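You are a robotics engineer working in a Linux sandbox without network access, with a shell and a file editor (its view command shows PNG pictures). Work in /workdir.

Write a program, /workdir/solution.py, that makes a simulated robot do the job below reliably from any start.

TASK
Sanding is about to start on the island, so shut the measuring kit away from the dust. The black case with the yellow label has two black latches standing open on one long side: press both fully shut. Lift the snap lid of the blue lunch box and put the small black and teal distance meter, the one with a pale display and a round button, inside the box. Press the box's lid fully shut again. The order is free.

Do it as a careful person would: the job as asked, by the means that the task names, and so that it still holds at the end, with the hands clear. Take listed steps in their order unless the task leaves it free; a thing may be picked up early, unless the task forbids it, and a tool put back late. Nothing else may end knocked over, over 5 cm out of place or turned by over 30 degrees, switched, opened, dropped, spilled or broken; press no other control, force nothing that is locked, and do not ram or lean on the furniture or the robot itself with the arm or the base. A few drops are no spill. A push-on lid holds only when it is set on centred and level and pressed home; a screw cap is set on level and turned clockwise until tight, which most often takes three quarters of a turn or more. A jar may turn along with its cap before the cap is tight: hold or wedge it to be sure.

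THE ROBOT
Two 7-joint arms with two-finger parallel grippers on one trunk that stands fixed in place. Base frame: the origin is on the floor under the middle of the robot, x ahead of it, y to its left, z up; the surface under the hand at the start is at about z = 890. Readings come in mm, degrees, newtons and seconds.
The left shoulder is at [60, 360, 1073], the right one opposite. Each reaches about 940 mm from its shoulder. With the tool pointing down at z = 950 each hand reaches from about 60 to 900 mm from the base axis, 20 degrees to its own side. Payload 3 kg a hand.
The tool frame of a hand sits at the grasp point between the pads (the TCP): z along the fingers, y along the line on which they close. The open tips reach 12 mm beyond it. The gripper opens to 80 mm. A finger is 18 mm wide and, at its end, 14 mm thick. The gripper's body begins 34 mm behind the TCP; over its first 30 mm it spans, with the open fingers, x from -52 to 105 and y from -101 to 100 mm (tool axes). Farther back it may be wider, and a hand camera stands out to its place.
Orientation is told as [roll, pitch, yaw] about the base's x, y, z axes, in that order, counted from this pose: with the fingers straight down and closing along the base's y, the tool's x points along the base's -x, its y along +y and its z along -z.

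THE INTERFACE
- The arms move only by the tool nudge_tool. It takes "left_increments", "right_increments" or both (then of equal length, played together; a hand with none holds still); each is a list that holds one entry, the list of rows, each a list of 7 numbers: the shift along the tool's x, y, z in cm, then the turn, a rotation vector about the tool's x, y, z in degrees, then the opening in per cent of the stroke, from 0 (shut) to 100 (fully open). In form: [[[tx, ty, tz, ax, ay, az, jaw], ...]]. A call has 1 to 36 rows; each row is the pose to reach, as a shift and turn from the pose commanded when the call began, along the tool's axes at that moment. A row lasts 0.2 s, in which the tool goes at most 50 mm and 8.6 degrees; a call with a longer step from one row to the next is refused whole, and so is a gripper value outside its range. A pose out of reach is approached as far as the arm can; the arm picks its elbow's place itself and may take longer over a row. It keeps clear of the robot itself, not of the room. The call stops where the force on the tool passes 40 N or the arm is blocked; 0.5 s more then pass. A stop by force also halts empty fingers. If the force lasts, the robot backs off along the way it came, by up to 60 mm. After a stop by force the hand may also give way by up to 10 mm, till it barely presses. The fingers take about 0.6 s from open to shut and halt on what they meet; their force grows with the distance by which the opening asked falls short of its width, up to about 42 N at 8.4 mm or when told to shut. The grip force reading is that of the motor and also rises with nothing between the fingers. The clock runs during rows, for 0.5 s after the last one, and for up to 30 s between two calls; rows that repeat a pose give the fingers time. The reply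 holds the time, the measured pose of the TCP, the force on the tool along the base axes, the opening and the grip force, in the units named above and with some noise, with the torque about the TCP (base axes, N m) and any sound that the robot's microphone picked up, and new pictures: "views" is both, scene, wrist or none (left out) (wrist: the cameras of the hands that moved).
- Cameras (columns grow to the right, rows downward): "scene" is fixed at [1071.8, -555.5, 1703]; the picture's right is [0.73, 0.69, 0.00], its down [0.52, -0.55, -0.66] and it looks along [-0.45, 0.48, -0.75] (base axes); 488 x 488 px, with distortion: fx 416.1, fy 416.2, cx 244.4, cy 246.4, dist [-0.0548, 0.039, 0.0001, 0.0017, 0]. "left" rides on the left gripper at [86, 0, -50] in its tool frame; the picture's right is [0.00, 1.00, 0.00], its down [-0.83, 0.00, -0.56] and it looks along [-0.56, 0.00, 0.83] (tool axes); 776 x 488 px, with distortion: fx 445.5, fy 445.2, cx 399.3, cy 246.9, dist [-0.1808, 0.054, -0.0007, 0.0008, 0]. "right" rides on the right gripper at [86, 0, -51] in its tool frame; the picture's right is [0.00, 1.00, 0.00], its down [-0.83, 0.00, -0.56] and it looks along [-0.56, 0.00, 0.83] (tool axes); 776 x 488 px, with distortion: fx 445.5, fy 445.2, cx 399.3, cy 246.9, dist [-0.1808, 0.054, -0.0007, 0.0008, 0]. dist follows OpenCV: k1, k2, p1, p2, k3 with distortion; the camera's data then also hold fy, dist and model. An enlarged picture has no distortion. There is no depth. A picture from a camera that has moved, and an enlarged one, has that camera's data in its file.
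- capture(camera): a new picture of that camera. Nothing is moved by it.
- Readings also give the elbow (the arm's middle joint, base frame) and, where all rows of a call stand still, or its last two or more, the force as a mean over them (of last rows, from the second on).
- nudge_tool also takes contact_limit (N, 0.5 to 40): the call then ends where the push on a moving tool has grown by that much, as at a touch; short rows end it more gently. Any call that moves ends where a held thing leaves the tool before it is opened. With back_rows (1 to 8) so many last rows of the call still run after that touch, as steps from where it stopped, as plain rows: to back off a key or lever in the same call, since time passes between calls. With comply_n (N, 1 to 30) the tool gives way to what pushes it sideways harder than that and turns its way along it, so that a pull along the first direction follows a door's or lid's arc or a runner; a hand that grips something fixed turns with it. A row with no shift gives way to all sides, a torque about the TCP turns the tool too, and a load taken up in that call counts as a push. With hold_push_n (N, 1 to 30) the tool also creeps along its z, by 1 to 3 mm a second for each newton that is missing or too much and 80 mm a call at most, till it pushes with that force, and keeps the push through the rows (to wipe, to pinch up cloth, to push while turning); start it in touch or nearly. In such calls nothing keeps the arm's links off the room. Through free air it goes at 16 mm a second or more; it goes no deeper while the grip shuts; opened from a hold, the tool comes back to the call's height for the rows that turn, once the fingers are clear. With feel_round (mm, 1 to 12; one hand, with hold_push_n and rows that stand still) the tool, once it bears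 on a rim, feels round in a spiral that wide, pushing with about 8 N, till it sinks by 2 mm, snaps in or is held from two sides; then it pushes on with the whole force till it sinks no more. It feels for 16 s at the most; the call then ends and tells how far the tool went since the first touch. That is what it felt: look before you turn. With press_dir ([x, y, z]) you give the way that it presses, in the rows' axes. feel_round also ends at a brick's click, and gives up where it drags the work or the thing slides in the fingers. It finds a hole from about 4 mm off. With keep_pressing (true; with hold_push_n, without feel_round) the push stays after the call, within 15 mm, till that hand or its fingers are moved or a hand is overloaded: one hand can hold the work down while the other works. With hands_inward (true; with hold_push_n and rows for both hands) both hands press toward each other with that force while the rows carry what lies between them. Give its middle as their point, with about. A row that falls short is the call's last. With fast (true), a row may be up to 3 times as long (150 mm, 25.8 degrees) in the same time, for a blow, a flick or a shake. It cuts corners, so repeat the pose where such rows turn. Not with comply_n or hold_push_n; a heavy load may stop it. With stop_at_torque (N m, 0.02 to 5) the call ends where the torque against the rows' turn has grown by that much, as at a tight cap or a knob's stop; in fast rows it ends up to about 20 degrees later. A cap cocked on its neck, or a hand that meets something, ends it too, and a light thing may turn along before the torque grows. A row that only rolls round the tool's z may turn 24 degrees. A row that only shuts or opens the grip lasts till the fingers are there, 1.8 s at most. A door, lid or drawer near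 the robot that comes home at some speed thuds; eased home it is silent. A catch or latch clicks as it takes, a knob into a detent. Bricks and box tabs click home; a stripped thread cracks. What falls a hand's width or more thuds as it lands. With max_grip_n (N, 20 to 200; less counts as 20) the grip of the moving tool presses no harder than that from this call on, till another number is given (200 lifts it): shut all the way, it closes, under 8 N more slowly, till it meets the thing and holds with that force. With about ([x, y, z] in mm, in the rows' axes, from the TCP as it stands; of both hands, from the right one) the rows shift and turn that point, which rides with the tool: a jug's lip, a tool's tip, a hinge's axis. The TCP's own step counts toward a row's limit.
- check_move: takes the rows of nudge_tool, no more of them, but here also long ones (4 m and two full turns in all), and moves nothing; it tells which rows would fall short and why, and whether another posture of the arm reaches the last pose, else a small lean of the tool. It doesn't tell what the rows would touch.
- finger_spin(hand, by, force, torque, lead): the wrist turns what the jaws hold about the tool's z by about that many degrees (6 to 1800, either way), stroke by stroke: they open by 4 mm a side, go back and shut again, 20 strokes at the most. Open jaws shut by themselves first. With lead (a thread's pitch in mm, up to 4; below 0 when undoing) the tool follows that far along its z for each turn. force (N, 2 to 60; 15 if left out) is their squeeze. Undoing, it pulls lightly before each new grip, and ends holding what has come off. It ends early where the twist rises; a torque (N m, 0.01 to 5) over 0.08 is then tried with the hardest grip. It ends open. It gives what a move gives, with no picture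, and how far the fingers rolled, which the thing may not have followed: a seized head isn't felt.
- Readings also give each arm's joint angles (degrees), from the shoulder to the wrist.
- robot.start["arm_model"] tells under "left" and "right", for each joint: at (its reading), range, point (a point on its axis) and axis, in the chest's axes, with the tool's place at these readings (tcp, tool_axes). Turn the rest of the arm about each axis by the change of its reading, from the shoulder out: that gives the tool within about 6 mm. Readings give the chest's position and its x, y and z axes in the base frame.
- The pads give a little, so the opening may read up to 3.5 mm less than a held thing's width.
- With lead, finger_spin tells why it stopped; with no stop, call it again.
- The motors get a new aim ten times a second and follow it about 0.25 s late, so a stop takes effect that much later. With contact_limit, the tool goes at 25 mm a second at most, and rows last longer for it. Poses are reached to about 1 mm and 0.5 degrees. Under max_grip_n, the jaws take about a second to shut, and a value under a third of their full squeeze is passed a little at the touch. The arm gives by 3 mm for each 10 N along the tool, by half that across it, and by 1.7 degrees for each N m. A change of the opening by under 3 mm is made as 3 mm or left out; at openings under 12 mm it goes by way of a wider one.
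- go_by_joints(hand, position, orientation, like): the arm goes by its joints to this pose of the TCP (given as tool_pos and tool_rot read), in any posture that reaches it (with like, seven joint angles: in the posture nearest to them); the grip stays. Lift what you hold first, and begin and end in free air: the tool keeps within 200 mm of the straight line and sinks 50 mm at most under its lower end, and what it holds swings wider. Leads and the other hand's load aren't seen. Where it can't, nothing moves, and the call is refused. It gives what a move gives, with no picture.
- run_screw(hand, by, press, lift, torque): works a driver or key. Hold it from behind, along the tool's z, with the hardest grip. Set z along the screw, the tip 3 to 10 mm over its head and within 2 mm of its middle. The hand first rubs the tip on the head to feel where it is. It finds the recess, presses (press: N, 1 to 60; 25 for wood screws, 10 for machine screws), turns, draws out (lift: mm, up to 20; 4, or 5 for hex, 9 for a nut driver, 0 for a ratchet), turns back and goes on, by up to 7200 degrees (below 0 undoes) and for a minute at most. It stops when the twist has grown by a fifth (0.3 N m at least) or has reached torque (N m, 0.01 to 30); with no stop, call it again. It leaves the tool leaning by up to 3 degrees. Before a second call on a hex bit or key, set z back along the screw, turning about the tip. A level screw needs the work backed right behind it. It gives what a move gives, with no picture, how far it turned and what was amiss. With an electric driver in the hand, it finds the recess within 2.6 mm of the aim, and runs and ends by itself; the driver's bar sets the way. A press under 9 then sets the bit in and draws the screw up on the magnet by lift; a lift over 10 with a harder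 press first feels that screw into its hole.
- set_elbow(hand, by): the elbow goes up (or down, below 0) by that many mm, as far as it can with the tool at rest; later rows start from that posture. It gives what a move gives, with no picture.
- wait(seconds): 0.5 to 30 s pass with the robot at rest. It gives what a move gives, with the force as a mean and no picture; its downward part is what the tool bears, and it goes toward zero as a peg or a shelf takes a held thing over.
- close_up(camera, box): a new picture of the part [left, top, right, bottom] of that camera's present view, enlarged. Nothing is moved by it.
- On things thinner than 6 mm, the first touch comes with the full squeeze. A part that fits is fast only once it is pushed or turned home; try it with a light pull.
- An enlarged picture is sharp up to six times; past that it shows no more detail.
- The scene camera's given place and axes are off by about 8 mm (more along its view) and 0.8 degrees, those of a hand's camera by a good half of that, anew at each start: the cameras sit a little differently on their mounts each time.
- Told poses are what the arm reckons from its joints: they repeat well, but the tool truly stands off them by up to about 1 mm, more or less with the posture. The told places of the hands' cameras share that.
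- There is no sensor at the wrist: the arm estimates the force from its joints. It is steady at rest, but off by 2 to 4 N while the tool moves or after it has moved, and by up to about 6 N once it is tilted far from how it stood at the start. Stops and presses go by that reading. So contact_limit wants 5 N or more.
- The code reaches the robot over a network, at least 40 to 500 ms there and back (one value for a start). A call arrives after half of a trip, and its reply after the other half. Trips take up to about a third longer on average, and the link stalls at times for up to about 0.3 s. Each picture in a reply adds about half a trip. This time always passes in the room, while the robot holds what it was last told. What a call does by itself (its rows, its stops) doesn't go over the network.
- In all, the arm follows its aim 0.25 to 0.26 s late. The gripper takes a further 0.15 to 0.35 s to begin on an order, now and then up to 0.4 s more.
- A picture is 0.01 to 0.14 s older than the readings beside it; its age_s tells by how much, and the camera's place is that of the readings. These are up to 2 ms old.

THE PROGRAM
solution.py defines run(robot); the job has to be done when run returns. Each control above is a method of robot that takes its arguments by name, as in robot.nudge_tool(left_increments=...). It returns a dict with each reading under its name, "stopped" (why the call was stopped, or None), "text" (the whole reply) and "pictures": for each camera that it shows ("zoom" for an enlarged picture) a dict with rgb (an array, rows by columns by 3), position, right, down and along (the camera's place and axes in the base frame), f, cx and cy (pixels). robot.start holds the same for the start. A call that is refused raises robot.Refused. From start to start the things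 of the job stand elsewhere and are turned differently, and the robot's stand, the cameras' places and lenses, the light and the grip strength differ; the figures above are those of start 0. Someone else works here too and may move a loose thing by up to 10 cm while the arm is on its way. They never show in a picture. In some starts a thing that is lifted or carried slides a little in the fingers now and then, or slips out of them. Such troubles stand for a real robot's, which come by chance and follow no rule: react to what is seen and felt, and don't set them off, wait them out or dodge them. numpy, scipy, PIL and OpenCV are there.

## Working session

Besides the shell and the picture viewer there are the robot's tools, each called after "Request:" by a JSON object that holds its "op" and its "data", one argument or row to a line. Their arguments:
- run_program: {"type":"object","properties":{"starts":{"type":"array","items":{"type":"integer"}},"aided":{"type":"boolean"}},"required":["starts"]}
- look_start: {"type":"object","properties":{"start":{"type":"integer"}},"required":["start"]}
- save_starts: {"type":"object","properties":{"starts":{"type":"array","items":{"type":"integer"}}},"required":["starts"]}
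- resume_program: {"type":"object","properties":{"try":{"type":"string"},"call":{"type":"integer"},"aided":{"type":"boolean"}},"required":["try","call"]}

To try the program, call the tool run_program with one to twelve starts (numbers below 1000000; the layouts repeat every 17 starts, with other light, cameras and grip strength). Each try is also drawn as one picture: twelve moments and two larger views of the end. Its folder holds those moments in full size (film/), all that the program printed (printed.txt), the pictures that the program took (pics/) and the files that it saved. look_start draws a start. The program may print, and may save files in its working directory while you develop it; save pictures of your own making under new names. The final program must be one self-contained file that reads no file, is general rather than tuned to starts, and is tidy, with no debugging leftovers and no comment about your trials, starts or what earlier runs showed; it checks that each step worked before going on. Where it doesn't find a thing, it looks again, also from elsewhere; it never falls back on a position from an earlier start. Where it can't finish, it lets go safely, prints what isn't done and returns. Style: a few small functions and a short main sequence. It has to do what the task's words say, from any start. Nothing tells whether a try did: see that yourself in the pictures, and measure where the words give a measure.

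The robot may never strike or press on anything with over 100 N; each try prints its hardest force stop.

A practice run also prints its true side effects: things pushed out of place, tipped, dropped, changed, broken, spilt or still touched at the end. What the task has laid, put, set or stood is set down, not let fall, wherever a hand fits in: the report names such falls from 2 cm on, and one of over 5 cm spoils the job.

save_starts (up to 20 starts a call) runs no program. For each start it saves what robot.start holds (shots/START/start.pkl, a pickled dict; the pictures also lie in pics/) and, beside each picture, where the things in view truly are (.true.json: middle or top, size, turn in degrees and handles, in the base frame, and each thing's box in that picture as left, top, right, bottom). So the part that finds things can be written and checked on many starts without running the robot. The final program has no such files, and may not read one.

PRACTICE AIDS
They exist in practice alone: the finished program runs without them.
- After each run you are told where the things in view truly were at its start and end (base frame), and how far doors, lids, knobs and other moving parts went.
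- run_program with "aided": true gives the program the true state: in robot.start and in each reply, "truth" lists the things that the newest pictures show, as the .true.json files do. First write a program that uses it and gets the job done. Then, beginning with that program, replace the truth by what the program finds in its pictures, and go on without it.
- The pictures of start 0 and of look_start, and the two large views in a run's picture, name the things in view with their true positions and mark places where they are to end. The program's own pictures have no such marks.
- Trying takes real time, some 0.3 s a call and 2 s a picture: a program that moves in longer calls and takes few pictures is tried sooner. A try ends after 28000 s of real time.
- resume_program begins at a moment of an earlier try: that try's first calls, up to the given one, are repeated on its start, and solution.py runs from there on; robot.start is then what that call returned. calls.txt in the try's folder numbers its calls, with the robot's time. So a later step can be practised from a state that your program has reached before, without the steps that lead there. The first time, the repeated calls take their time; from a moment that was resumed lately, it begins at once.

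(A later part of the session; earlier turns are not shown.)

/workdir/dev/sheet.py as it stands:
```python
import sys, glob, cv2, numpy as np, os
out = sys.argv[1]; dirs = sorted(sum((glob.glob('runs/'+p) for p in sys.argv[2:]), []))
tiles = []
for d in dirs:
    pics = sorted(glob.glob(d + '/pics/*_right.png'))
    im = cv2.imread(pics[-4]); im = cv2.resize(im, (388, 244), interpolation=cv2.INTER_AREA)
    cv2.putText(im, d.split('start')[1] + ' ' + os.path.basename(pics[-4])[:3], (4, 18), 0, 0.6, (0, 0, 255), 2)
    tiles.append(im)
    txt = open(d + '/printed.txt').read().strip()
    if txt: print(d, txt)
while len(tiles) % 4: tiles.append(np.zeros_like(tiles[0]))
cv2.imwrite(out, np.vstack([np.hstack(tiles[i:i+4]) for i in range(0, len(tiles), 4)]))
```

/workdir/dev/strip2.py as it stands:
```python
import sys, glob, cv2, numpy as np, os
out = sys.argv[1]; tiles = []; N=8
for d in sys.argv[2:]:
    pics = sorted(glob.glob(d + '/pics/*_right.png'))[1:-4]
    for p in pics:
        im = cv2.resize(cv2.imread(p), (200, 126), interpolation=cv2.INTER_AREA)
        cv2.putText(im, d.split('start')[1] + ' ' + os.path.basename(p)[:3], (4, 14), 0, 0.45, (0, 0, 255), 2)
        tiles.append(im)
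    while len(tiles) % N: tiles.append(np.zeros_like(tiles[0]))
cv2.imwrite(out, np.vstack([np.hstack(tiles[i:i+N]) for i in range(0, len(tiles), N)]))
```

```bash
cd /workdir && wc -l solution.py && ls runs | tail -15 && python dev/sheet.py /tmp/sheet1.png '041_*' && python dev/strip2.py /tmp/s1.png runs/041_start7025 runs/041_start7023 runs/041_start7024 runs/041_start7027
```

```text
919 solution.py
038_start5012
039_start5011
040_start5011
041_start7017
041_start7018
041_start7019
041_start7020
041_start7021
041_start7022
041_start7023
041_start7024
041_start7025
041_start7026
041_start7027
041_start7028
```

```bash
cd /workdir && sed -n 1,470p solution.py
```

```text
"""Put the distance meter into the lunch box, shut the box and latch the laser case.

Lengths are in mm and angles in degrees. The tool's pose and a thing's place are both
[x, y, z, roll, pitch, yaw]. A thing's own x points from the lip to the hinge (lunch box), from the
display to the button (meter), or from between the latches to the back (case).
"""
import itertools

import cv2
import numpy as np
from scipy.spatial.transform import Rotation

TABLE = 890.0
DOWN = np.diag([-1.0, 1.0, -1.0])
SHOULDER = {"left": np.array([60.0, 360.0, 1073.0]), "right": np.array([60.0, -360.0, 1073.0])}
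MID_YAW = {"left": -45.0, "right": 45.0}
PARK = {"left": np.array([500.0, 400, 1250, 0, 0, 0]), "right": np.array([500.0, -400, 1250, 0, 0, 0])}
WRIST_REACH, WRIST_TWIST = 710.0, 158.0
CRUISE, TOUCH = TABLE + 245, 10

HINGE, RIM = np.array([71.0, 0.0, 44.0]), (76, 112)
BOX_TOP, BOX_FLOOR, LIP_WIDTH, METER_TOP, GRIP_HEIGHT = 75.0, 4.0, 70.0, 16.0, 24.0
SHUT, LID_OPEN, LATCH_OPEN = 0, 105, 70
LATCH_PIVOTS = (np.array([0.0, 81.0, 45.0]), np.array([0.0, -81.0, 45.0]))


class Unfinished(Exception):
    """A part of the job cannot be done."""


# ---------------------------------------------------------------- geometry

def turn(angles):
    return Rotation.from_euler("xyz", angles, degrees=True).as_matrix()


def tool_axes(pose):
    return turn(np.asarray(pose)[..., 3:]) @ DOWN


def wrap(angle, middle=0.0):
    return (angle - middle + 180) % 360 - 180 + middle


def to_base(place, points):
    return np.asarray(points) @ turn(place[3:]).T + place[:3]


def to_own(place, points):
    return (np.asarray(points) - place[:3]) @ turn(place[3:])


def swung(points, angle, pivot=HINGE):
    """Points given from a pivot, once their part has turned by the angle about its y."""
    return np.asarray(points) @ turn([0, angle, 0]).T + pivot


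def pose_at(point, angles, part=(0, 0, 0)):
    """The tool pose with these angles that brings a part of the tool to the point."""
    return np.r_[point - turn(angles) @ DOWN @ part, angles]


def shifted(pose, shift):
    return pose + np.r_[shift, 0, 0, 0]


def raised(pose, height):
    return shifted(pose, [0, 0, height])


def apart(place, other):
    return np.hypot(*(place[:2] - other[:2]))


def in_steps(way, step):
    """The poses after the first along a way, no more than a step and 7.5 degrees apart."""
    poses = []
    for start, end in zip(way, way[1:]):
        change = end - start
        count = int(np.ceil(max(1, np.linalg.norm(change[:3]) / step, np.abs(change[3:]).sum() / 7.5)))
        poses.extend(np.linspace(start, end, count + 1)[1:])
    return np.array(poses)


def lattice(low, high, spacing):
    ranges = [np.linspace(a, b, int(np.ceil((b - a) / spacing)) + 1) for a, b in zip(low, high)]
    return np.array(list(itertools.product(*ranges)))


def corners(low, high):
    return np.array(list(itertools.product(*zip(low, high))), float)


def rounded(*layers, middle=(0, 0)):
    """Outline points of a stack of rounded rectangles, each (half x, half y, radius, z)."""
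    arc = np.radians(np.linspace(0, 90, 5))
    return np.array([[middle[0] + sx * (x - r + r * np.cos(a)), middle[1] + sy * (y - r + r * np.sin(a)), z]
                     for x, y, r, z in layers for sx in (-1, 1) for sy in (-1, 1) for a in arc])


def finger(side, jaw):
    """Outline points of one finger in the tool's axes."""
    return np.array([[x, side * (jaw / 2 + y), z] for x in (-9, 9)
                     for z, thickness in ((12, 14), (-4, 14), (-19, 22), (-34, 27)) for y in (0, thickness)])


# ---------------------------------------------------------------- seeing

FINE, BLURS = 0.4, (20, 8, 4)
PAD_CORNER = np.array([7.8, 50.6, 7.7])

BASE = [rounded((60, 99, 20, 0), (68.5, 105, 24, 43)), corners((-71, -25, 23), (-60, 25, 43)),
        corners((60, 40, 39), (74, 78, 47)), corners((60, -78, 39), (74, -40, 47))]
LID = [rounded((68.5, 105, 24, 0), (67, 103.5, 24, 25), (58.5, 96, 18, 31), middle=(-71, 0)),
       corners((-146, -35, 3), (-135, 35, 10))]
LATCH_TIP = corners((-2, -17, 18), (3, 17, 46))
METER = rounded((61, 24, 4, -16), (64, 27, 4, -13), (64, 27, 4, 13), (61, 24, 4, 16))
BUMPERS = [corners((56, -27.5, -15), (63, 27.5, 16)), corners((-63, -27.5, -15), (-56, 27.5, 16))]
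DISPLAY = corners((-42.5, -15.5, 16), (11, 15.5, 16))
CASE = [rounded((101, 130, 12, 0), (102, 134, 14, 65), (99, 134, 14, 102), (93, 128, 10, 108), middle=(107, 0)),
        corners((-20, -49, 24), (-10, 49, 34))]
LABEL = corners((33.5, 13, 107), (61, 95, 107))

# The ways in which a meter that has fallen can lie: display showing, height, roll, pitch.
FALLEN = ([(True, 16, 0, 0), (True, 60, 0, 0), (False, 27, 90, 0), (False, 18, 180, 0)]
          + [(True, height, side * roll, side * pitch)
             for height, roll, pitch in ((32, 45, 0), (40, 0, 23), (50, 0, 35)) for side in (1, -1)])


def box_shape(lid):
    return [("blue", 1, BASE + [swung(part, lid) for part in LID])]


def meter_shape(face_up):
    return [("black", 1, [METER]), ("teal", 1, BUMPERS)] + [("black", -1.5, [DISPLAY])] * face_up


def case_shape(_):
    return [("black", 1, CASE), ("yellow", 2, [LABEL])]


def ramp(value, low, high):
    return np.clip((value - low) / (high - low), 0, 1)


def bands(values, seen, blur):
    """A fine blur of the values less a coarse one, taken over the seen pixels alone."""
    fine, coarse = (cv2.GaussianBlur(values, (0, 0), width) / (cv2.GaussianBlur(seen, (0, 0), width) + 1e-6)
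                    for width in (FINE * blur, blur))
    return seen * (fine - coarse)


class View:
    """A picture freed of distortion, with maps of the colours that tell the things apart."""

    def __init__(self, picture):
        height, width = picture["rgb"].shape[:2]
        self.f, self.centre = picture["f"], np.array([0.6 * width, 0.6 * height])
        lens = np.array([[self.f, 0, picture["cx"]], [0, picture.get("fy", self.f), picture["cy"]], [0, 0, 1]])
        plain = np.array([[self.f, 0, self.centre[0]], [0, self.f, self.centre[1]], [0, 0, 1]])
        grid = cv2.initUndistortRectifyMap(lens, np.array(picture.get("dist", [0.0] * 5)), None, plain,
                                           (int(1.2 * width), int(1.2 * height)), cv2.CV_32FC1)
        rgb = cv2.remap(np.float32(picture["rgb"]), *grid, cv2.INTER_LINEAR, borderMode=cv2.BORDER_REPLICATE)
        self.seen = cv2.remap(np.ones((height, width), np.float32), *grid, cv2.INTER_NEAREST)
        self.position = np.array(picture["position"], float)
        self.axes = np.array([picture["right"], picture["down"], picture["along"]], float)
        red, green, blue = cv2.split(cv2.GaussianBlur(rgb, (0, 0), 0.7))
        self.maps = {"dark": -np.log(np.maximum(np.maximum(red, green), blue) + 12),
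                     "blue": ramp((blue - np.maximum(red, green)) / (blue + 60), 0.04, 0.18),
                     "teal": ramp((np.minimum(green, blue) - red - np.abs(green - blue)) / (green + 40), 0.03, 0.15),
                     "yellow": ramp((np.minimum(red, 1.25 * green) - blue) / (red + 40), 0.25, 0.45)}
        self.maps["black"] = self.maps["dark"] - 1.2 * self.maps["blue"]

    def project(self, points):
        ahead = (points - self.position) @ self.axes.T
        return self.centre + self.f * ahead[..., :2] / np.maximum(ahead[..., 2:], 10)

    def on_level(self, pixel, height):
        ray = np.r_[(pixel - self.centre) / self.f, 1] @ self.axes
        return self.position + ray * (TABLE + height - self.position[2]) / min(ray[2], -1e-3)

    def outline(self, parts, scale=1.0, shape=None):
        """The pixels that these convex parts cover, in the picture shrunk by the scale."""
        mask = np.zeros(shape or self.seen.shape, np.uint8)
        for points in parts:
            pixels = (self.project(points) + 0.5) * scale - 0.5
            cv2.fillConvexPoly(mask, cv2.convexHull(np.int32(16 * pixels)), 1, shift=4)
        return mask

    def edges(self, colour, blur):
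        """A colour's edges as bands so many pixels wide, shrunk to suit; what is seen of them; the scale."""
        scale = 1 / max(1, int(blur / 3))
        seen, values = (cv2.resize(image, None, fx=scale, fy=scale, interpolation=cv2.INTER_AREA)
                        for image in (self.seen, self.seen * self.maps[colour]))
        return np.clip(bands(values, seen, blur * scale), -0.25, 0.25), seen, scale

    def patches(self, colour, height, least_area):
        """Where the largest patches of a colour (of at least that many mm2) lie within the arms' range."""
        count, _, stats, middles = cv2.connectedComponentsWithStats(np.uint8(self.maps[colour] * self.seen > 0.5))
        found = []
        for index in 1 + np.argsort(-stats[1:count, cv2.CC_STAT_AREA]):
            point = self.on_level(middles[index], height)
            area = stats[index, cv2.CC_STAT_AREA] * (np.linalg.norm(point - self.position) / self.f) ** 2
            if area > least_area and 400 < point[0] < 1000 and abs(point[1]) < 600:
                found.append(point)
        return found[:5]


def find_pad_corner(view, darkness, pose, side):
    """The pixel of the outer corner at the tip of an open finger's black pad."""
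    spots = PAD_CORNER * [1, side, 1] + [[0, 0, 0], [0, 0, -12], [0, -7 * side, 0]]
    expected, *ends = view.project(pose[:3] + spots @ tool_axes(pose).T)
    x, y = np.int32(expected)
    columns, rows = np.float32(np.meshgrid(np.arange(x - 110, x + 110, 0.5), np.arange(y - 100, y + 90, 0.5)))
    score = 1
    for end, other in (ends, ends[::-1]):
        along = end - expected
        inward = np.array([-along[1], along[0]]) / np.linalg.norm(along)
        inward *= 2 * np.sign(inward @ (other - expected))
        inner, outer = (sum(cv2.remap(darkness, columns + float(dx), rows + float(dy), cv2.INTER_LINEAR)
                            for dx, dy in np.linspace(0.2, 1, 12)[:, None] * along + offset)
                        for offset in (inward, -inward))
        score *= np.maximum(inner - outer, 0)
    return np.array([columns.flat[score.argmax()], rows.flat[score.argmax()]])


def mount_error(view, darkness, pose):
    """How far the camera sits from its told place (tool axes), judged by the open fingers; zero if unclear."""
    pixels = [find_pad_corner(view, darkness, pose, side) for side in (-1, 1)]
    depth = 2 * PAD_CORNER[1] * view.f / np.linalg.norm(pixels[1] - pixels[0])
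    seen_at = view.position + depth * np.r_[(np.mean(pixels, 0) - view.centre) / view.f, 1] @ view.axes
    error = PAD_CORNER * [1, 0, 1] - (seen_at - pose[:3]) @ tool_axes(pose)
    return error * (abs(pixels[0][1] - pixels[1][1]) < 25 and np.linalg.norm(error) < 32)


class Match:
    """How well a shape's outlines lie on the colour edges of some views, blurred by so many mm."""

    def __init__(self, views, shape, near, blur):
        self.step, self.layers = blur, []
        for view in views:
            width = blur * view.f / np.linalg.norm(to_base(near, [0, 0, 40]) - view.position)
            images = {colour: view.edges(colour, width) for colour, _, _ in shape}
            self.layers += [(view, width, weight, parts, *images[colour]) for colour, weight, parts in shape]

    def masks(self, place):
        axes = turn(place[3:]).T
        for view, width, weight, parts, image, seen, scale in self.layers:
            mask = view.outline([part @ axes + place[:3] for part in parts], scale, image.shape)
            yield mask, weight, image, seen, width * scale

    def score(self, place):
        return sum(weight * cv2.mean(image, mask)[0] * cv2.countNonZero(mask) / width ** 2
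                   for mask, weight, image, _, width in self.masks(place))

    def quality(self, place):
        """The share of a perfect match's score that the shape's layers get, on average."""
        return np.mean([np.sign(weight) * (image * mask).sum() / ((mask * bands(seen * mask, seen, width)).sum() + 10)
                        for mask, weight, image, seen, width in self.masks(place)])

    def climb(self, place):
        best, step = self.score(place), self.step
        while step > self.step / 20:
            moves = np.zeros((3, 6))
            moves[:2, :3], moves[2, 5] = turn([0, 0, place[5]]).T[:2], 0.6
            trials = place + step * np.vstack([moves, -moves])
            scores = [self.score(trial) for trial in trials]
            if max(scores) > best + 1e-6:
                best, place = max(scores), trials[np.argmax(scores)]
            else:
                step /= 2
        return place


class Thing:
    """A thing of the job: how it looks, how it may lie, and its place and state as last seen."""

    def __init__(self, name, shape, stances, colour, marks, least_area, least_quality):
        self.name, self.shape, self.stances = name, shape, stances
        self.colour, self.marks, self.least_area, self.least_quality = colour, marks, least_area, least_quality
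        self.place, self.state, self.views_needed = None, None, 1

    def fit(self, views, state, places):
        """From these guesses: the best match's score, its quality, its place and the state."""
        for blur, keep in zip(BLURS, (8, 4, 2)):
            match = Match(views, self.shape(state), places[0], blur)
            places = sorted(map(match.climb, sorted(places, key=match.score)[-keep:]), key=match.score, reverse=True)
        return match.score(places[0]), match.quality(places[0]), places[0], state

    def guesses(self, view):
        """Groups of (x, y, yaw): the thing's marks set on each patch of its colour, and its last place."""
        groups = [[(*(point - turn([0, 0, yaw]) @ mark)[:2], yaw) for mark in self.marks for yaw in range(0, 360, 15)]
                  for point in view.patches(self.colour, self.marks[0][2], self.least_area)]
        return groups if self.place is None else groups + [[(*self.place[:2], self.place[5] + yaw) for yaw in (0, 180)]]

    def spot(self, views):
        """Search the views for the thing; False if it isn't there."""
        fits = [self.fit(views, state, [np.array([x, y, TABLE + height, roll, pitch, yaw]) for x, y, yaw in group])
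                for group in self.guesses(views[-1]) for state, height, roll, pitch in self.stances]
        fits = [fit for fit in fits if fit[1] > self.least_quality]
        if fits:
            _, _, self.place, self.state = max(fits, key=lambda fit: fit[0])
        return bool(fits)

    def confirm(self, view):
        """Refine the place from a closer view; False if the thing is not there, which calls for more views."""
        _, quality, place, _ = self.fit([view], self.state, [self.place])
        if quality < 0.75 * self.least_quality or apart(place, self.place) > 15 or abs(place[5] - self.place[5]) > 10:
            self.views_needed = 3
            return False
        self.place = place
        return True

    def stays(self, view):
        """Whether a view that shows only an edge or two of the thing agrees with its place."""
        return Match([view], self.shape(self.state), self.place, BLURS[0]).quality(self.place) > 0.3


def latch_share(view, case, pivot):
    """How clearly the dark flap of an open latch stands out against the island."""
    return Match([view], [("black", 1, [swung(LATCH_TIP, -LATCH_OPEN, pivot)])], case, 8).quality(case)

# ---------------------------------------------------------------- moving

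class Arm:
    """One arm with its hand camera. Poses are absolute; each call starts from the measured pose."""

    def __init__(self, robot, side):
        self.robot, self.side, self.reply = robot, side, robot.start
        self.jaw, self.load, self.clicked, self.darkness = 80.0, None, False, 0

    def reading(self, name):
        return self.reply[f"{self.side}_{name}"]

    @property
    def pose(self):
        roll, pitch, yaw = self.reading("tool_rot")
        return np.r_[self.reading("tool_pos"), roll, pitch, wrap(yaw, MID_YAW[self.side])]

    def play(self, poses, **options):
        start, axes = self.pose, tool_axes(self.pose)
        turns = Rotation.from_matrix(axes.T @ tool_axes(poses)).as_rotvec(degrees=True)
        rows = np.c_[(poses[:, :3] - start[:3]) @ axes / 10, turns, np.full(len(poses), self.jaw / 0.8)]
        self.reply = self.robot.nudge_tool(**{f"{self.side}_increments": [rows.tolist()]}, **options)
        self.clicked |= "click" in self.reply["text"]

    def move(self, *way, step=40, **options):
        """Go along the poses; False if the robot stopped before the end."""
        while len(way):
            poses = in_steps([self.pose, *way], step)
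            self.play(poses[:36], **options)
            if self.reply["stopped"]:
                return False
            way = poses[36:]
        return True

    def set_jaw(self, opening):
        """Open or shut the fingers and give the width that they come to."""
        self.jaw = opening
        self.move(self.pose)
        return self.reading("gripper_width")

    def holds(self):
        return self.load is not None and self.reading("gripper_width") > 20

    def view(self):
        """The last picture, corrected for the camera's seat and with the hand masked out.

        The open fingers' pads are what stays dark through all pictures, whatever lies behind them.
        """
        view, pose, width = View(self.reply["pictures"][self.side]), self.pose, self.reading("gripper_width")
        self.darkness = np.minimum(self.darkness, view.maps["dark"] * (width > 79))
        view.position += tool_axes(pose) @ mount_error(view, self.darkness, pose)
        parts = [finger(-1, width), finger(1, width)] + ([] if self.load is None else [self.load])
        hidden = view.outline([pose[:3] + part @ tool_axes(pose).T for part in parts])
        view.seen *= 1 - cv2.dilate(hidden, np.ones((25, 25), np.uint8))
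        return view

    def look(self):
        self.move(self.pose, views="wrist")
        return self.view()


# ---------------------------------------------------------------- planning

HAND = np.vstack([lattice((-25, -101, -110), (25, 101, -34), 17), lattice((-53, -17, -95), (105, 17, -51), 17),
                  lattice((-47, -47, -250), (47, 47, -110), 32)])
MARGINS = (8, 0, -5)
BOX_GRASP, METER_GRASP = ((0, BOX_TOP), 80), ((-18, METER_TOP), 0)
NEAREST = {BOX_GRASP: 640, METER_GRASP: 585}


def block(place, low, high, angle=0, pivot=(0, 0, 0)):
    return to_base(place, pivot), turn(place[3:]) @ turn([0, angle, 0]), low, high


def box_blocks(place, lid=SHUT):
    walls = [((-72, -104, 0), (-60, 104, 44)), ((60, -104, 0), (72, 104, 44)),
             ((-72, -104, 0), (72, -96, 44)), ((-72, 96, 0), (72, 104, 44))]
    base = [((-72, -104, 0), (72, 104, 44))] if lid == SHUT else walls
    return [block(place, *part) for part in base] + [block(place, (-142, -104, 0), (0, 104, 31), lid, HINGE)]


def meter_blocks(place, margin=0):
    return [block(place, (-63 - margin, -27 - margin, -16), (63 + margin, 27 + margin, 24))]


def case_blocks(place):
    return [block(place, (3, -134, 0), (212, 134, 110)), block(place, (-45, -100, 20), (3, 100, 65))]


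def filled(blocks):
    return np.vstack([origin + lattice(low, high, 25) @ axes.T for origin, axes, low, high in blocks])


def gap(points, blocks):
    """The least distance of the points from the blocks."""
    own = [((points - origin) @ axes, low, high) for origin, axes, low, high in blocks]
    gaps = [np.linalg.norm(spots - np.clip(spots, low, high), axis=-1).min() for spots, low, high in own]
    return min(gaps, default=np.inf)


def overreach(side, poses):
    """By how much each pose is too far for the wrist (mm), and twisted too far for it (degrees)."""
    along = tool_axes(poses)[..., 2]
    flange = poses[..., :3] - 207 * along - SHOULDER[side]
    height = np.sum(flange * along, -1)
    sideways = np.linalg.norm(flange - along * height[..., None], axis=-1)
    twist = poses[..., 5] - np.degrees(np.arctan2(flange[..., 1], flange[..., 0])) - MID_YAW[side]
    return np.hypot(height, sideways - 88) - WRIST_REACH, np.abs(twist) - WRIST_TWIST


def within_reach(side, poses):
    """The poses, drawn in toward the shoulder as far as they must be."""
    poses = np.array(poses)
    inward = SHOULDER[side][:2] - poses[..., :2]
    inward /= np.linalg.norm(inward, axis=-1, keepdims=True)
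    for _ in range(4):
        poses[..., :2] += inward * np.maximum(overreach(side, poses)[0], 0)[..., None]
    return poses


def ascent(side, pose):
    """The way from a pose up to cruising height."""
    return within_reach(side, in_steps([pose, raised(pose, max(0, CRUISE - pose[2]))], 30))


def hand_points(poses, jaw=80, load=None):
    own = np.vstack([HAND, finger(-1, jaw), finger(1, jaw)] + ([] if load is None else [load]))
    return poses[:, None, :3] + own @ tool_axes(poses).transpose(0, 2, 1)


def feasible(side, poses, blocks, margin=0, **hand):
    """Whether the arm reaches the poses and keeps clear of the blocks, from above and back."""
    poses = np.array(poses)
    too_far, twisted = overreach(side, poses)
    if too_far.max() > -margin or twisted.max() > 0:
        return False
    whole_way = np.vstack([poses, ascent(side, poses[0]), ascent(side, poses[-1])])
    return gap(hand_points(whole_way, **hand), blocks) > 8 + margin


def azimuth(side, point):
    return np.degrees(np.arctan2(point[1] - SHOULDER[side][1], point[0] - SHOULDER[side][0]))


def right_yaw(yaw):
    return wrap(yaw, MID_YAW["right"])
```

```bash
cd /workdir && sed -n 471,930p solution.py
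```

```text
def lip_pose(box, sense, lid=SHUT, out=15):
    """The pads beside the two ends of the lip, so far out from it. The sense picks the camera's side."""
    lean = lid - np.interp(lid, [5, 65], [20, 98])
    angles = [0, sense * lean, right_yaw(box[5] + 90 - 90 * sense)]
    return pose_at(to_base(box, swung([-144 - out, 0, 6], lid)), angles, [-6 * sense, 0, 9])


def lifting_way(box, sense):
    """The held lip's arc, till the lid is past its balance. It draws back the box that the fingers nudged."""
    return [lip_pose(np.r_[to_base(box, [3 - lid / 16, 0, 0]), box[3:]], sense, lid, 0) for lid in range(0, 83, 2)]


def shutting_way(box, sense):
    """With the lid's edge between the open fingers, one pulls it over its balance and one lets it down.

    The hand leans so that the lip falls on the middle of the second pad, where nothing can catch it.
    """
    def pose(lid, spot, lean, pad):
        angles = [-lean * sense, 0, right_yaw(box[5] + 90 * sense)]
        return pose_at(to_base(box, swung(spot, lid)), angles, [0, pad[0] * sense, pad[1]])

    astride = pose(LID_OPEN, [-134, 0, 28], 30, (-18, 2))
    pulling = [pose(lid, [-134, 0, 28], np.interp(lid, [60, 75, LID_OPEN], [29, 14, 30]), (-40, 2))
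               for lid in range(LID_OPEN, 59, -3)]
    lowering = [pose(lid, [-146, 0, 3], min(35, 63 - lid), (40, 1)) for lid in range(36, 8, -3)]
    outside = shifted(astride, -45 * tool_axes(astride)[:, 2])
    return [outside, astride, *pulling, *lowering, pose(9, [-171, 0, 3], 35, (40, 1))]


def box_pose(box, sense, spot):
    """The upright hand at a spot of the box, its fingers closing across the box."""
    return np.r_[to_base(box, spot), 0, 0, right_yaw(box[5] + 90 * sense)]


def grip_pose(meter, sense, offset):
    """The fingers at the meter's sides, so far along it from its middle, and leaning as it does."""
    angles = [0, sense * meter[4], right_yaw(meter[5] + 90 - 90 * sense)]
    return pose_at(to_base(meter, [offset, 0, 0]), angles, [0, 0, GRIP_HEIGHT - METER_TOP])


def slide_pose(place, spot, pitch, yaw):
    """The fingertips on a spot of a thing's top, given by its own x and its height."""
    return pose_at(to_base(place, [spot[0], 0, 0]) + [0, 0, spot[1]], [0, pitch, yaw], [9 * (pitch < 0), 0, 12])


def latch_pose(case, pivot, yaw, angle=100, out=25):
    """The shut fingertips on the arc of a latch's outer face, so far out from it."""
    spot = swung([0, 0, 31], -angle, pivot) - [out, 0, 0]
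    return pose_at(to_base(case, spot), [0, -30, wrap(case[5] + yaw, MID_YAW["left"])], [-9, 0, 12])


def latch_yaws(case, pivot, blocks):
    return [yaw for yaw in (0, -20, 20, -35, 35)
            if feasible("left", [latch_pose(case, pivot, yaw), latch_pose(case, pivot, yaw, SHUT, 0)], blocks, jaw=0)]


def lifting_senses(box, blocks, margin=0):
    return [sense for sense in (1, -1)
            if feasible("right", [lip_pose(box, sense), *lifting_way(box, sense)[::4]], blocks, margin)]


def filling_senses(box, blocks, margin=0):
    """The ways round in which the hand can both lay the meter in and shut the lid."""
    senses = sorted((1, -1), key=lambda sense: abs(right_yaw(box[5] + 90 * sense) - MID_YAW["right"]))
    return [sense for sense in senses
            if feasible("right", [box_pose(box, sense, [-6, y, GRIP_HEIGHT]) for y in (-15, 15)], blocks, margin)
            and feasible("right", shutting_way(box, sense)[::3], blocks, margin)]


def grips(meter, blocks, margin=0):
    senses = sorted((1, -1), key=lambda sense: abs(grip_pose(meter, sense, 0)[5] - MID_YAW["right"]))
    offsets = (0, -15, 15, -30, 30) + ((-45, 45) if margin < 0 else ())
    return [(sense, offset) for offset in offsets for sense in senses
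            if feasible("right", [grip_pose(meter, sense, offset)], blocks, margin)]


def roomiest(choices, place, blocks):
    """The first of the choices that leave the hand the most room."""
    for margin in MARGINS:
        for choice in choices(place, blocks, margin):
            return choice
    raise Unfinished("the hand has no room to work")


def box_suits(box, case, margin):
    """Whether the box can be opened, filled and shut at this place."""
    return (lifting_senses(box, case, margin) and filling_senses(box, case, margin)
            and gap(filled(box_blocks(box, 50) + box_blocks(box, LID_OPEN)), case) > 3 + margin)


def meter_suits(meter, box, case, margin):
    """Whether the meter is out of the way of the lid's lifting, and can then be gripped."""
    opened = box_blocks(box, LID_OPEN)
    return (gap(filled(meter_blocks(meter)), opened) > 3 + margin and grips(meter, opened + case, margin)
            and lifting_senses(box, meter_blocks(meter, margin) + case, min(margin, 0)))


def slide_leans(place, shift, spot, jaw, blocks):
    """The pitches and yaws at which the hand can slide a thing by that spot of its top."""
    track = np.linspace(place, shifted(place, shift), 5)
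    for yaw, pitch in itertools.product((0, 30, -30, 60, -60, 90, -90, 120, 150, 180), (-25, 0)):
        lean = pitch, azimuth("right", place) + yaw
        if feasible("right", [slide_pose(passed, spot, *lean) for passed in track], blocks, jaw=jaw):
            yield lean


def swept(blocks, shift):
    """Points of the blocks along a straight slide, but for its very beginning."""
    return filled(blocks) + np.linspace(15 / max(np.linalg.norm(shift), 15), 1, 8)[:, None, None] * shift


def shifts(place, suits, margin, grasp, outline, blocks):
    """The slides that bring a thing to a place that suits, shortest first; no slide if it suits where it is."""
    if suits(place, margin):
        yield np.zeros(3)
    for shift in sorted(lattice((-210, -210, 0), (210, 210, 0), 15), key=np.linalg.norm)[1:]:
        x, y, _ = place[:3] + shift
        in_bounds = min(place[0], NEAREST[grasp]) <= x <= max(place[0], 805) and y >= min(place[1], -420)
        if (in_bounds and gap(swept(outline, shift), blocks) > 0 and suits(shifted(place, shift), margin + 8)
                and any(slide_leans(place, shift, *grasp, blocks))):
            yield shift


def plan_slides(box, lid, meter, case):
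    """How far to slide the meter, and then the box, so that the hand can work on both; None if it can't."""
    standing, slack = box_blocks(box, lid), 5 if lid == SHUT else MARGINS[-1]
    box_shifts = shifts(box, lambda place, margin: box_suits(place, case, margin), slack, BOX_GRASP, standing, case)
    for box_shift in itertools.islice(box_shifts, 0, 100, 10):
        track, slid = swept(standing, box_shift), shifted(box, box_shift)

        def suits(place, margin):
            return gap(track, meter_blocks(place)) > margin and meter_suits(place, slid, case, margin)

        for meter_shift in shifts(meter, suits, slack, METER_GRASP, meter_blocks(meter), standing + case):
            return meter_shift, box_shift
    return None


def low_way(start, goal, blocks, load):
    """The shortest level way past the blocks, straight or by a lane across the island, or None."""
    def corner(x, y, end):
        return np.r_[x, y, goal[2], end[3:]]

    ways = [[start, corner(x, y, end), goal]
            for x in range(580, 801, 55) for y in range(-480, 121, 55) for end in (start, goal)]
    ways += [[start, corner(x, start[1], goal), corner(x, goal[1] - y, goal), goal]
             for x in range(580, 801, 20) for y in (0, 30)]
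    for way in [[start, goal]] + sorted(ways, key=lambda way: sum(map(apart, way, way[1:]))):
        poses = in_steps(way, 20)
        if np.max(overreach("right", poses)) <= 0 and gap(hand_points(poses, 55, load), blocks) > 8:
            return poses
    return None


# ---------------------------------------------------------------- the steps

class Bench:
    """The two arms and what is known of the three things."""

    def __init__(self, robot):
        self.left, self.right = Arm(robot, "left"), Arm(robot, "right")
        self.box = Thing("lunch box", box_shape, [(SHUT, 0, 0, 0), (LID_OPEN, 0, 0, 0)],
                         "blue", [(0, 0, 60), (80, 0, 60)], 3000, 0.55)
        self.meter = Thing("distance meter", meter_shape, FALLEN[:1], "teal", [(58, 0, 25), (-58, 0, 25)], 40, 0.2)
        self.case = Thing("case", case_shape, [(None, 0, 0, 0)], "yellow", [(47, 54, 107)], 600, 0.45)
        self.box_shift = np.zeros(3)
        left_view, right_view = self.left.view(), self.right.view()
        for thing, view in ((self.case, left_view), (self.box, right_view), (self.meter, right_view)):
            thing.spot([view])


def travel(arm, goal):
    """Rise, cross over everything and come down to the goal, the last part by feel; False at a touch."""
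    goal = within_reach(arm.side, goal)
    up, down = ascent(arm.side, arm.pose), np.vstack([ascent(arm.side, goal)[::-1], goal])
    high = down[:, 2] > TABLE + 150
    across = within_reach(arm.side, in_steps([up[-1], down[0]], 40))
    return arm.move(*up, *across, *down[high]) and arm.move(*down[~high], contact_limit=TOUCH)


def viewpoint(arm, thing, attempt):
    """A pose whose camera looks down on the thing; it varies with the attempt."""
    place, toward = thing.place, azimuth(arm.side, thing.place)
    if thing.shape is box_shape:
        yaw = wrap(2 * place[5] + 180, 2 * toward + 40) / 2
        aside = 69 * np.sign(wrap(yaw - toward)) * (-1) ** (attempt // 2)
        behind = [-170, aside, 0]
    elif thing.shape is case_shape:
        yaw, behind = wrap(place[5], MID_YAW[arm.side]), [-100, 40 * (0, 1, -1)[attempt % 3], 0]
    else:
        yaw, behind = toward + (0, 90, -60)[attempt % 3], [-110, 0, 0]
    camera = np.r_[place[:2], CRUISE + 50] + turn([0, 0, yaw]) @ behind
    return pose_at(camera, [0, 0, yaw], [86, 0, -50])


def find(arm, thing):
    """Locate a thing from right above it; where it is not seen, search from several lookouts."""
    outward = np.sign(SHOULDER[arm.side][1])
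    lookouts = itertools.cycle([(560, 220), (560, 0), (430, 150), (560, 430), (680, 250), (430, 400)])
    views, seen = [], thing.place is not None
    for attempt in range(14):
        expected = thing.place if seen else None
        if seen:
            travel(arm, viewpoint(arm, thing, attempt))
        else:
            x, y = next(lookouts)
            travel(arm, np.array([x, outward * y, TABLE + 340, 0, 0, 0]))
            views = []
        views = [*views, arm.look()][-thing.views_needed:]
        seen = thing.spot(views)
        if seen and expected is not None and apart(expected, thing.place) < 25 and len(views) == thing.views_needed:
            return views[-1]
    raise Unfinished(f"the {thing.name} was not found")


def close_in(arm, thing, aim, heights):
    """Come down over aim(place), looking from each height; False if the thing has been moved."""
    arm.jaw = 80
    for index, height in enumerate(heights):
        pose = within_reach(arm.side, raised(aim(thing.place), height))
        arrived = arm.move(pose, contact_limit=TOUCH) if index else travel(arm, pose)
        if not (arrived and thing.confirm(arm.look())):
            return False
    return True


def feel_down(arm, pose):
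    """Lower the hand by feel till it touches something; how far above the pose that is."""
    if arm.move(raised(pose, 8), contact_limit=TOUCH):
        arm.move(raised(pose, -10), step=2, contact_limit=6)
    return arm.pose[2] - pose[2]


def slide(bench, thing, shift):
    """Slide the shut box or the meter by the fingertips on its top."""
    arm, blocks = bench.right, case_blocks(bench.case.place)
    spot, jaw = BOX_GRASP if thing is bench.box else METER_GRASP
    if thing is bench.meter:
        blocks += box_blocks(bench.box.place, bench.box.state)
    lean = next(slide_leans(thing.place, shift, spot, jaw, blocks), None)
    if lean is None:
        raise Unfinished(f"the hand has no room to slide the {thing.name}")
    if not close_in(arm, thing, lambda place: slide_pose(place, spot, *lean), (45,)):
        return
    arm.set_jaw(jaw)
    if -7 < feel_down(arm, slide_pose(thing.place, spot, *lean)) < 20:
        down = tool_axes(arm.pose).T @ [0, 0, -1]
        goal = shifted(arm.pose, shift * (1 + 4 / np.linalg.norm(shift)))
        arm.move(goal, step=6, hold_push_n=6, press_dir=down.tolist())
        thing.place = shifted(thing.place, shift)
        bench.box_shift += shift * (thing is bench.box)
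    arm.move(raised(arm.pose, 40))
    arm.set_jaw(80)


def make_room(bench):
    """Slide the meter or the box to where the hand can work on both; False if neither has to move."""
    box, meter, case = bench.box, bench.meter, case_blocks(bench.case.place)
    if (box.state == LID_OPEN and filling_senses(box.place, case, MARGINS[-1])
            and grips(meter.place, box_blocks(box.place, LID_OPEN) + case, MARGINS[-1])):
        return False
    plan = plan_slides(box.place, box.state, meter.place, case)
    lid_is_free = gap(filled(meter_blocks(meter.place)), box_blocks(box.place)) > 0
    if box.state == LID_OPEN and lid_is_free and (plan is None or plan[1].any()):
        shut_lid(bench)
    elif plan is not None and plan[0].any():
        slide(bench, meter, plan[0])
    elif plan is None or box.state == LID_OPEN:
        raise Unfinished("the hand has no room to work on the lunch box and the distance meter")
    elif plan[1].any():
        slide(bench, box, plan[1])
    else:
        return False
    return True


def lift_lid(bench):
    """Take the lip by its two ends and swing the lid over its balance."""
    arm, box = bench.right, bench.box
    sense = roomiest(lifting_senses, box.place, case_blocks(bench.case.place) + meter_blocks(bench.meter.place))
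    if not (close_in(arm, box, lambda place: lip_pose(place, sense), (80,))
            and arm.move(lip_pose(box.place, sense), contact_limit=TOUCH) and box.stays(arm.look())):
        return
    arm.move(lip_pose(box.place, sense, out=-3), step=3, contact_limit=TOUCH)
    if arm.set_jaw(LIP_WIDTH - 2) > LIP_WIDTH - 1:
        arm.move(*lifting_way(box.place, sense))
    arm.set_jaw(80)
    arm.move(shifted(arm.pose, -30 * tool_axes(arm.pose)[:, 2]), step=10)


def lower(arm, floor=0):
    """Lower the held meter by feel; how far above a floor of that height it comes to rest."""
    return feel_down(arm, np.r_[arm.pose[:2], TABLE + floor + arm.load[:, 2].max(), arm.pose[3:]])


def let_go(arm):
    arm.set_jaw(66)
    arm.load = None
    arm.move(raised(arm.pose, 45), step=10)
    arm.set_jaw(80)


def carry(bench, goal):
    """Take the meter to the goal, low over the island where there is a way."""
    arm = bench.right
    blocks = box_blocks(bench.box.place, LID_OPEN) + case_blocks(bench.case.place)
    lifted = within_reach("right", np.r_[arm.pose[:2], goal[2], 0, 0, arm.pose[5]])
    way = low_way(lifted, goal, blocks, arm.load)
    return travel(arm, goal) if way is None else arm.move(lifted, *way, step=20)


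def take_meter(bench, sense, offset):
    """Grip the meter by its sides; False if the fingers didn't get it."""
    arm, meter = bench.right, bench.meter
    if not close_in(arm, meter, lambda place: grip_pose(place, sense, offset), (100, 38)):
        return False
    grip = grip_pose(meter.place, sense, offset)
    if not arm.move(raised(grip, 30), grip, contact_limit=TOUCH) or arm.set_jaw(0) < 25:
        arm.set_jaw(80)
        return False
    arm.load = (filled(meter_blocks(meter.place)) - grip[:3]) @ tool_axes(grip)
    return True


def put_meter_in(bench):
    """Lay the meter on the box's floor; if something is in the way, lay it back."""
    arm, box, meter, case = bench.right, bench.box, bench.meter, case_blocks(bench.case.place)
    sense, offset = roomiest(grips, meter.place, box_blocks(box.place, LID_OPEN) + case)
    facing = roomiest(filling_senses, box.place, case)
    if not take_meter(bench, sense, offset):
        return
    grip, hang, aside = arm.pose, arm.load[:, 2].max(), facing * sense * offset / 2
    inside = (carry(bench, box_pose(box.place, facing, [-25, aside, hang + 58]))
              and arm.move(box_pose(box.place, facing, [-6, aside, hang + 52])) and lower(arm, BOX_FLOOR) < 25)
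    if arm.holds() and not inside:
        carry(bench, raised(grip, 58))
        lower(arm)
    meter.stances, meter.views_needed = (FALLEN[:1], 1) if inside and arm.holds() else (FALLEN, 3)
    meter.place = np.r_[arm.pose[:2], TABLE + METER_TOP, 0, 0, arm.pose[5] + 90 - 90 * sense]
    let_go(arm)


def shut_lid(bench):
    """Ease the open lid down and press it home; True if it clicked and lies flat."""
    arm, box, case = bench.right, bench.box, case_blocks(bench.case.place)
    sense = roomiest(filling_senses, box.place, case)
    if box.state == LID_OPEN:
        if not close_in(arm, box, lambda place: shutting_way(place, sense)[0], (0,)):
            return False
        arm.clicked = False
        outside, astride, *way, free = shutting_way(box.place, sense)
        if not (arm.move(outside, astride, contact_limit=TOUCH) and arm.move(*way) and arm.move(free, step=2)):
            return False
        find(arm, box)
    press = box_pose(box.place, sense, [-45, 0, BOX_TOP + 12])
    arm.jaw = 0
    if box.state != SHUT or not travel(arm, raised(press, 20)):
        return False
    touched = not arm.move(raised(press, -18), step=2, contact_limit=15)
    flat = touched and arm.pose[2] < press[2] + 2.5
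    arm.move(raised(press, 40))
    arm.set_jaw(80)
    return flat and arm.clicked


def press_latch(bench, pivot):
    """Swing a latch up and push it on, little by little, till it clicks."""
    arm, box, case = bench.left, bench.box, bench.case
    yaws = latch_yaws(case.place, pivot, [] if box.place is None else box_blocks(box.place, box.state))
    if not yaws:
        raise Unfinished("the hand cannot get at a latch of the case")
    if not close_in(arm, case, lambda place: latch_pose(place, pivot, yaws[0]), (160,)):
        return False
    arm.set_jaw(0)
    arm.clicked = False
    if arm.move(latch_pose(case.place, pivot, yaws[0]), contact_limit=TOUCH):
        arm.move(*(latch_pose(case.place, pivot, yaws[0], angle, 0) for angle in range(100, 19, -10)), step=5)
        for out in range(6, -11, -2):
            if arm.clicked or not arm.move(latch_pose(case.place, pivot, yaws[0], SHUT, out), step=2):
                break
        arm.move(latch_pose(case.place, pivot, yaws[0], SHUT, 40), step=15)
    arm.set_jaw(80)
    return arm.clicked


# ---------------------------------------------------------------- the job

def stow_meter(bench):
    for _ in range(12):
        find(bench.right, bench.box)
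        find(bench.right, bench.meter)
        if np.all(np.abs(to_own(bench.box.place, to_base(bench.meter.place, METER))[:, :2]) < RIM):
            return
        if not make_room(bench):
            (put_meter_in if bench.box.state == LID_OPEN else lift_lid)(bench)
    raise Unfinished("the distance meter is not in the lunch box")


def shut_box(bench):
    for _ in range(4):
        shut = shut_lid(bench)
        find(bench.right, bench.box)
        if shut and bench.box.state == SHUT:
            return
    raise Unfinished("the lunch box's lid is not pressed shut")


def return_box(bench):
    """Undo the sliding of the box, where it went far."""
    for _ in range(3):
        if np.linalg.norm(bench.box_shift) < 25:
            return
        slide(bench, bench.box, -bench.box_shift)
        find(bench.right, bench.box)
    raise Unfinished("the lunch box is not back in its place")


def shut_latches(bench):
    find(bench.left, bench.case)
    for index, pivot in enumerate(LATCH_PIVOTS):
        clicked = False
        for _ in range(4):
            clicked |= press_latch(bench, pivot)
            view = find(bench.left, bench.case)
            if clicked and latch_share(view, bench.case.place, pivot) < 0.12:
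                break
        else:
            print(f"Not done: the case's {('left', 'right')[index]} latch is not shut")


def pack_box(bench):
    find(bench.left, bench.case)
    travel(bench.left, PARK["left"])
    stow_meter(bench)
    shut_box(bench)
    return_box(bench)


def run(robot):
    bench = Bench(robot)
    for part, arm in ((pack_box, bench.right), (shut_latches, bench.left)):
        try:
            part(bench)
        except (Unfinished, robot.Refused) as trouble:
            print(f"Not done ({part.__name__.replace('_', ' ')}): {trouble}")
            if arm.holds():
                lower(arm)
            let_go(arm)
        travel(arm, PARK[arm.side])
```

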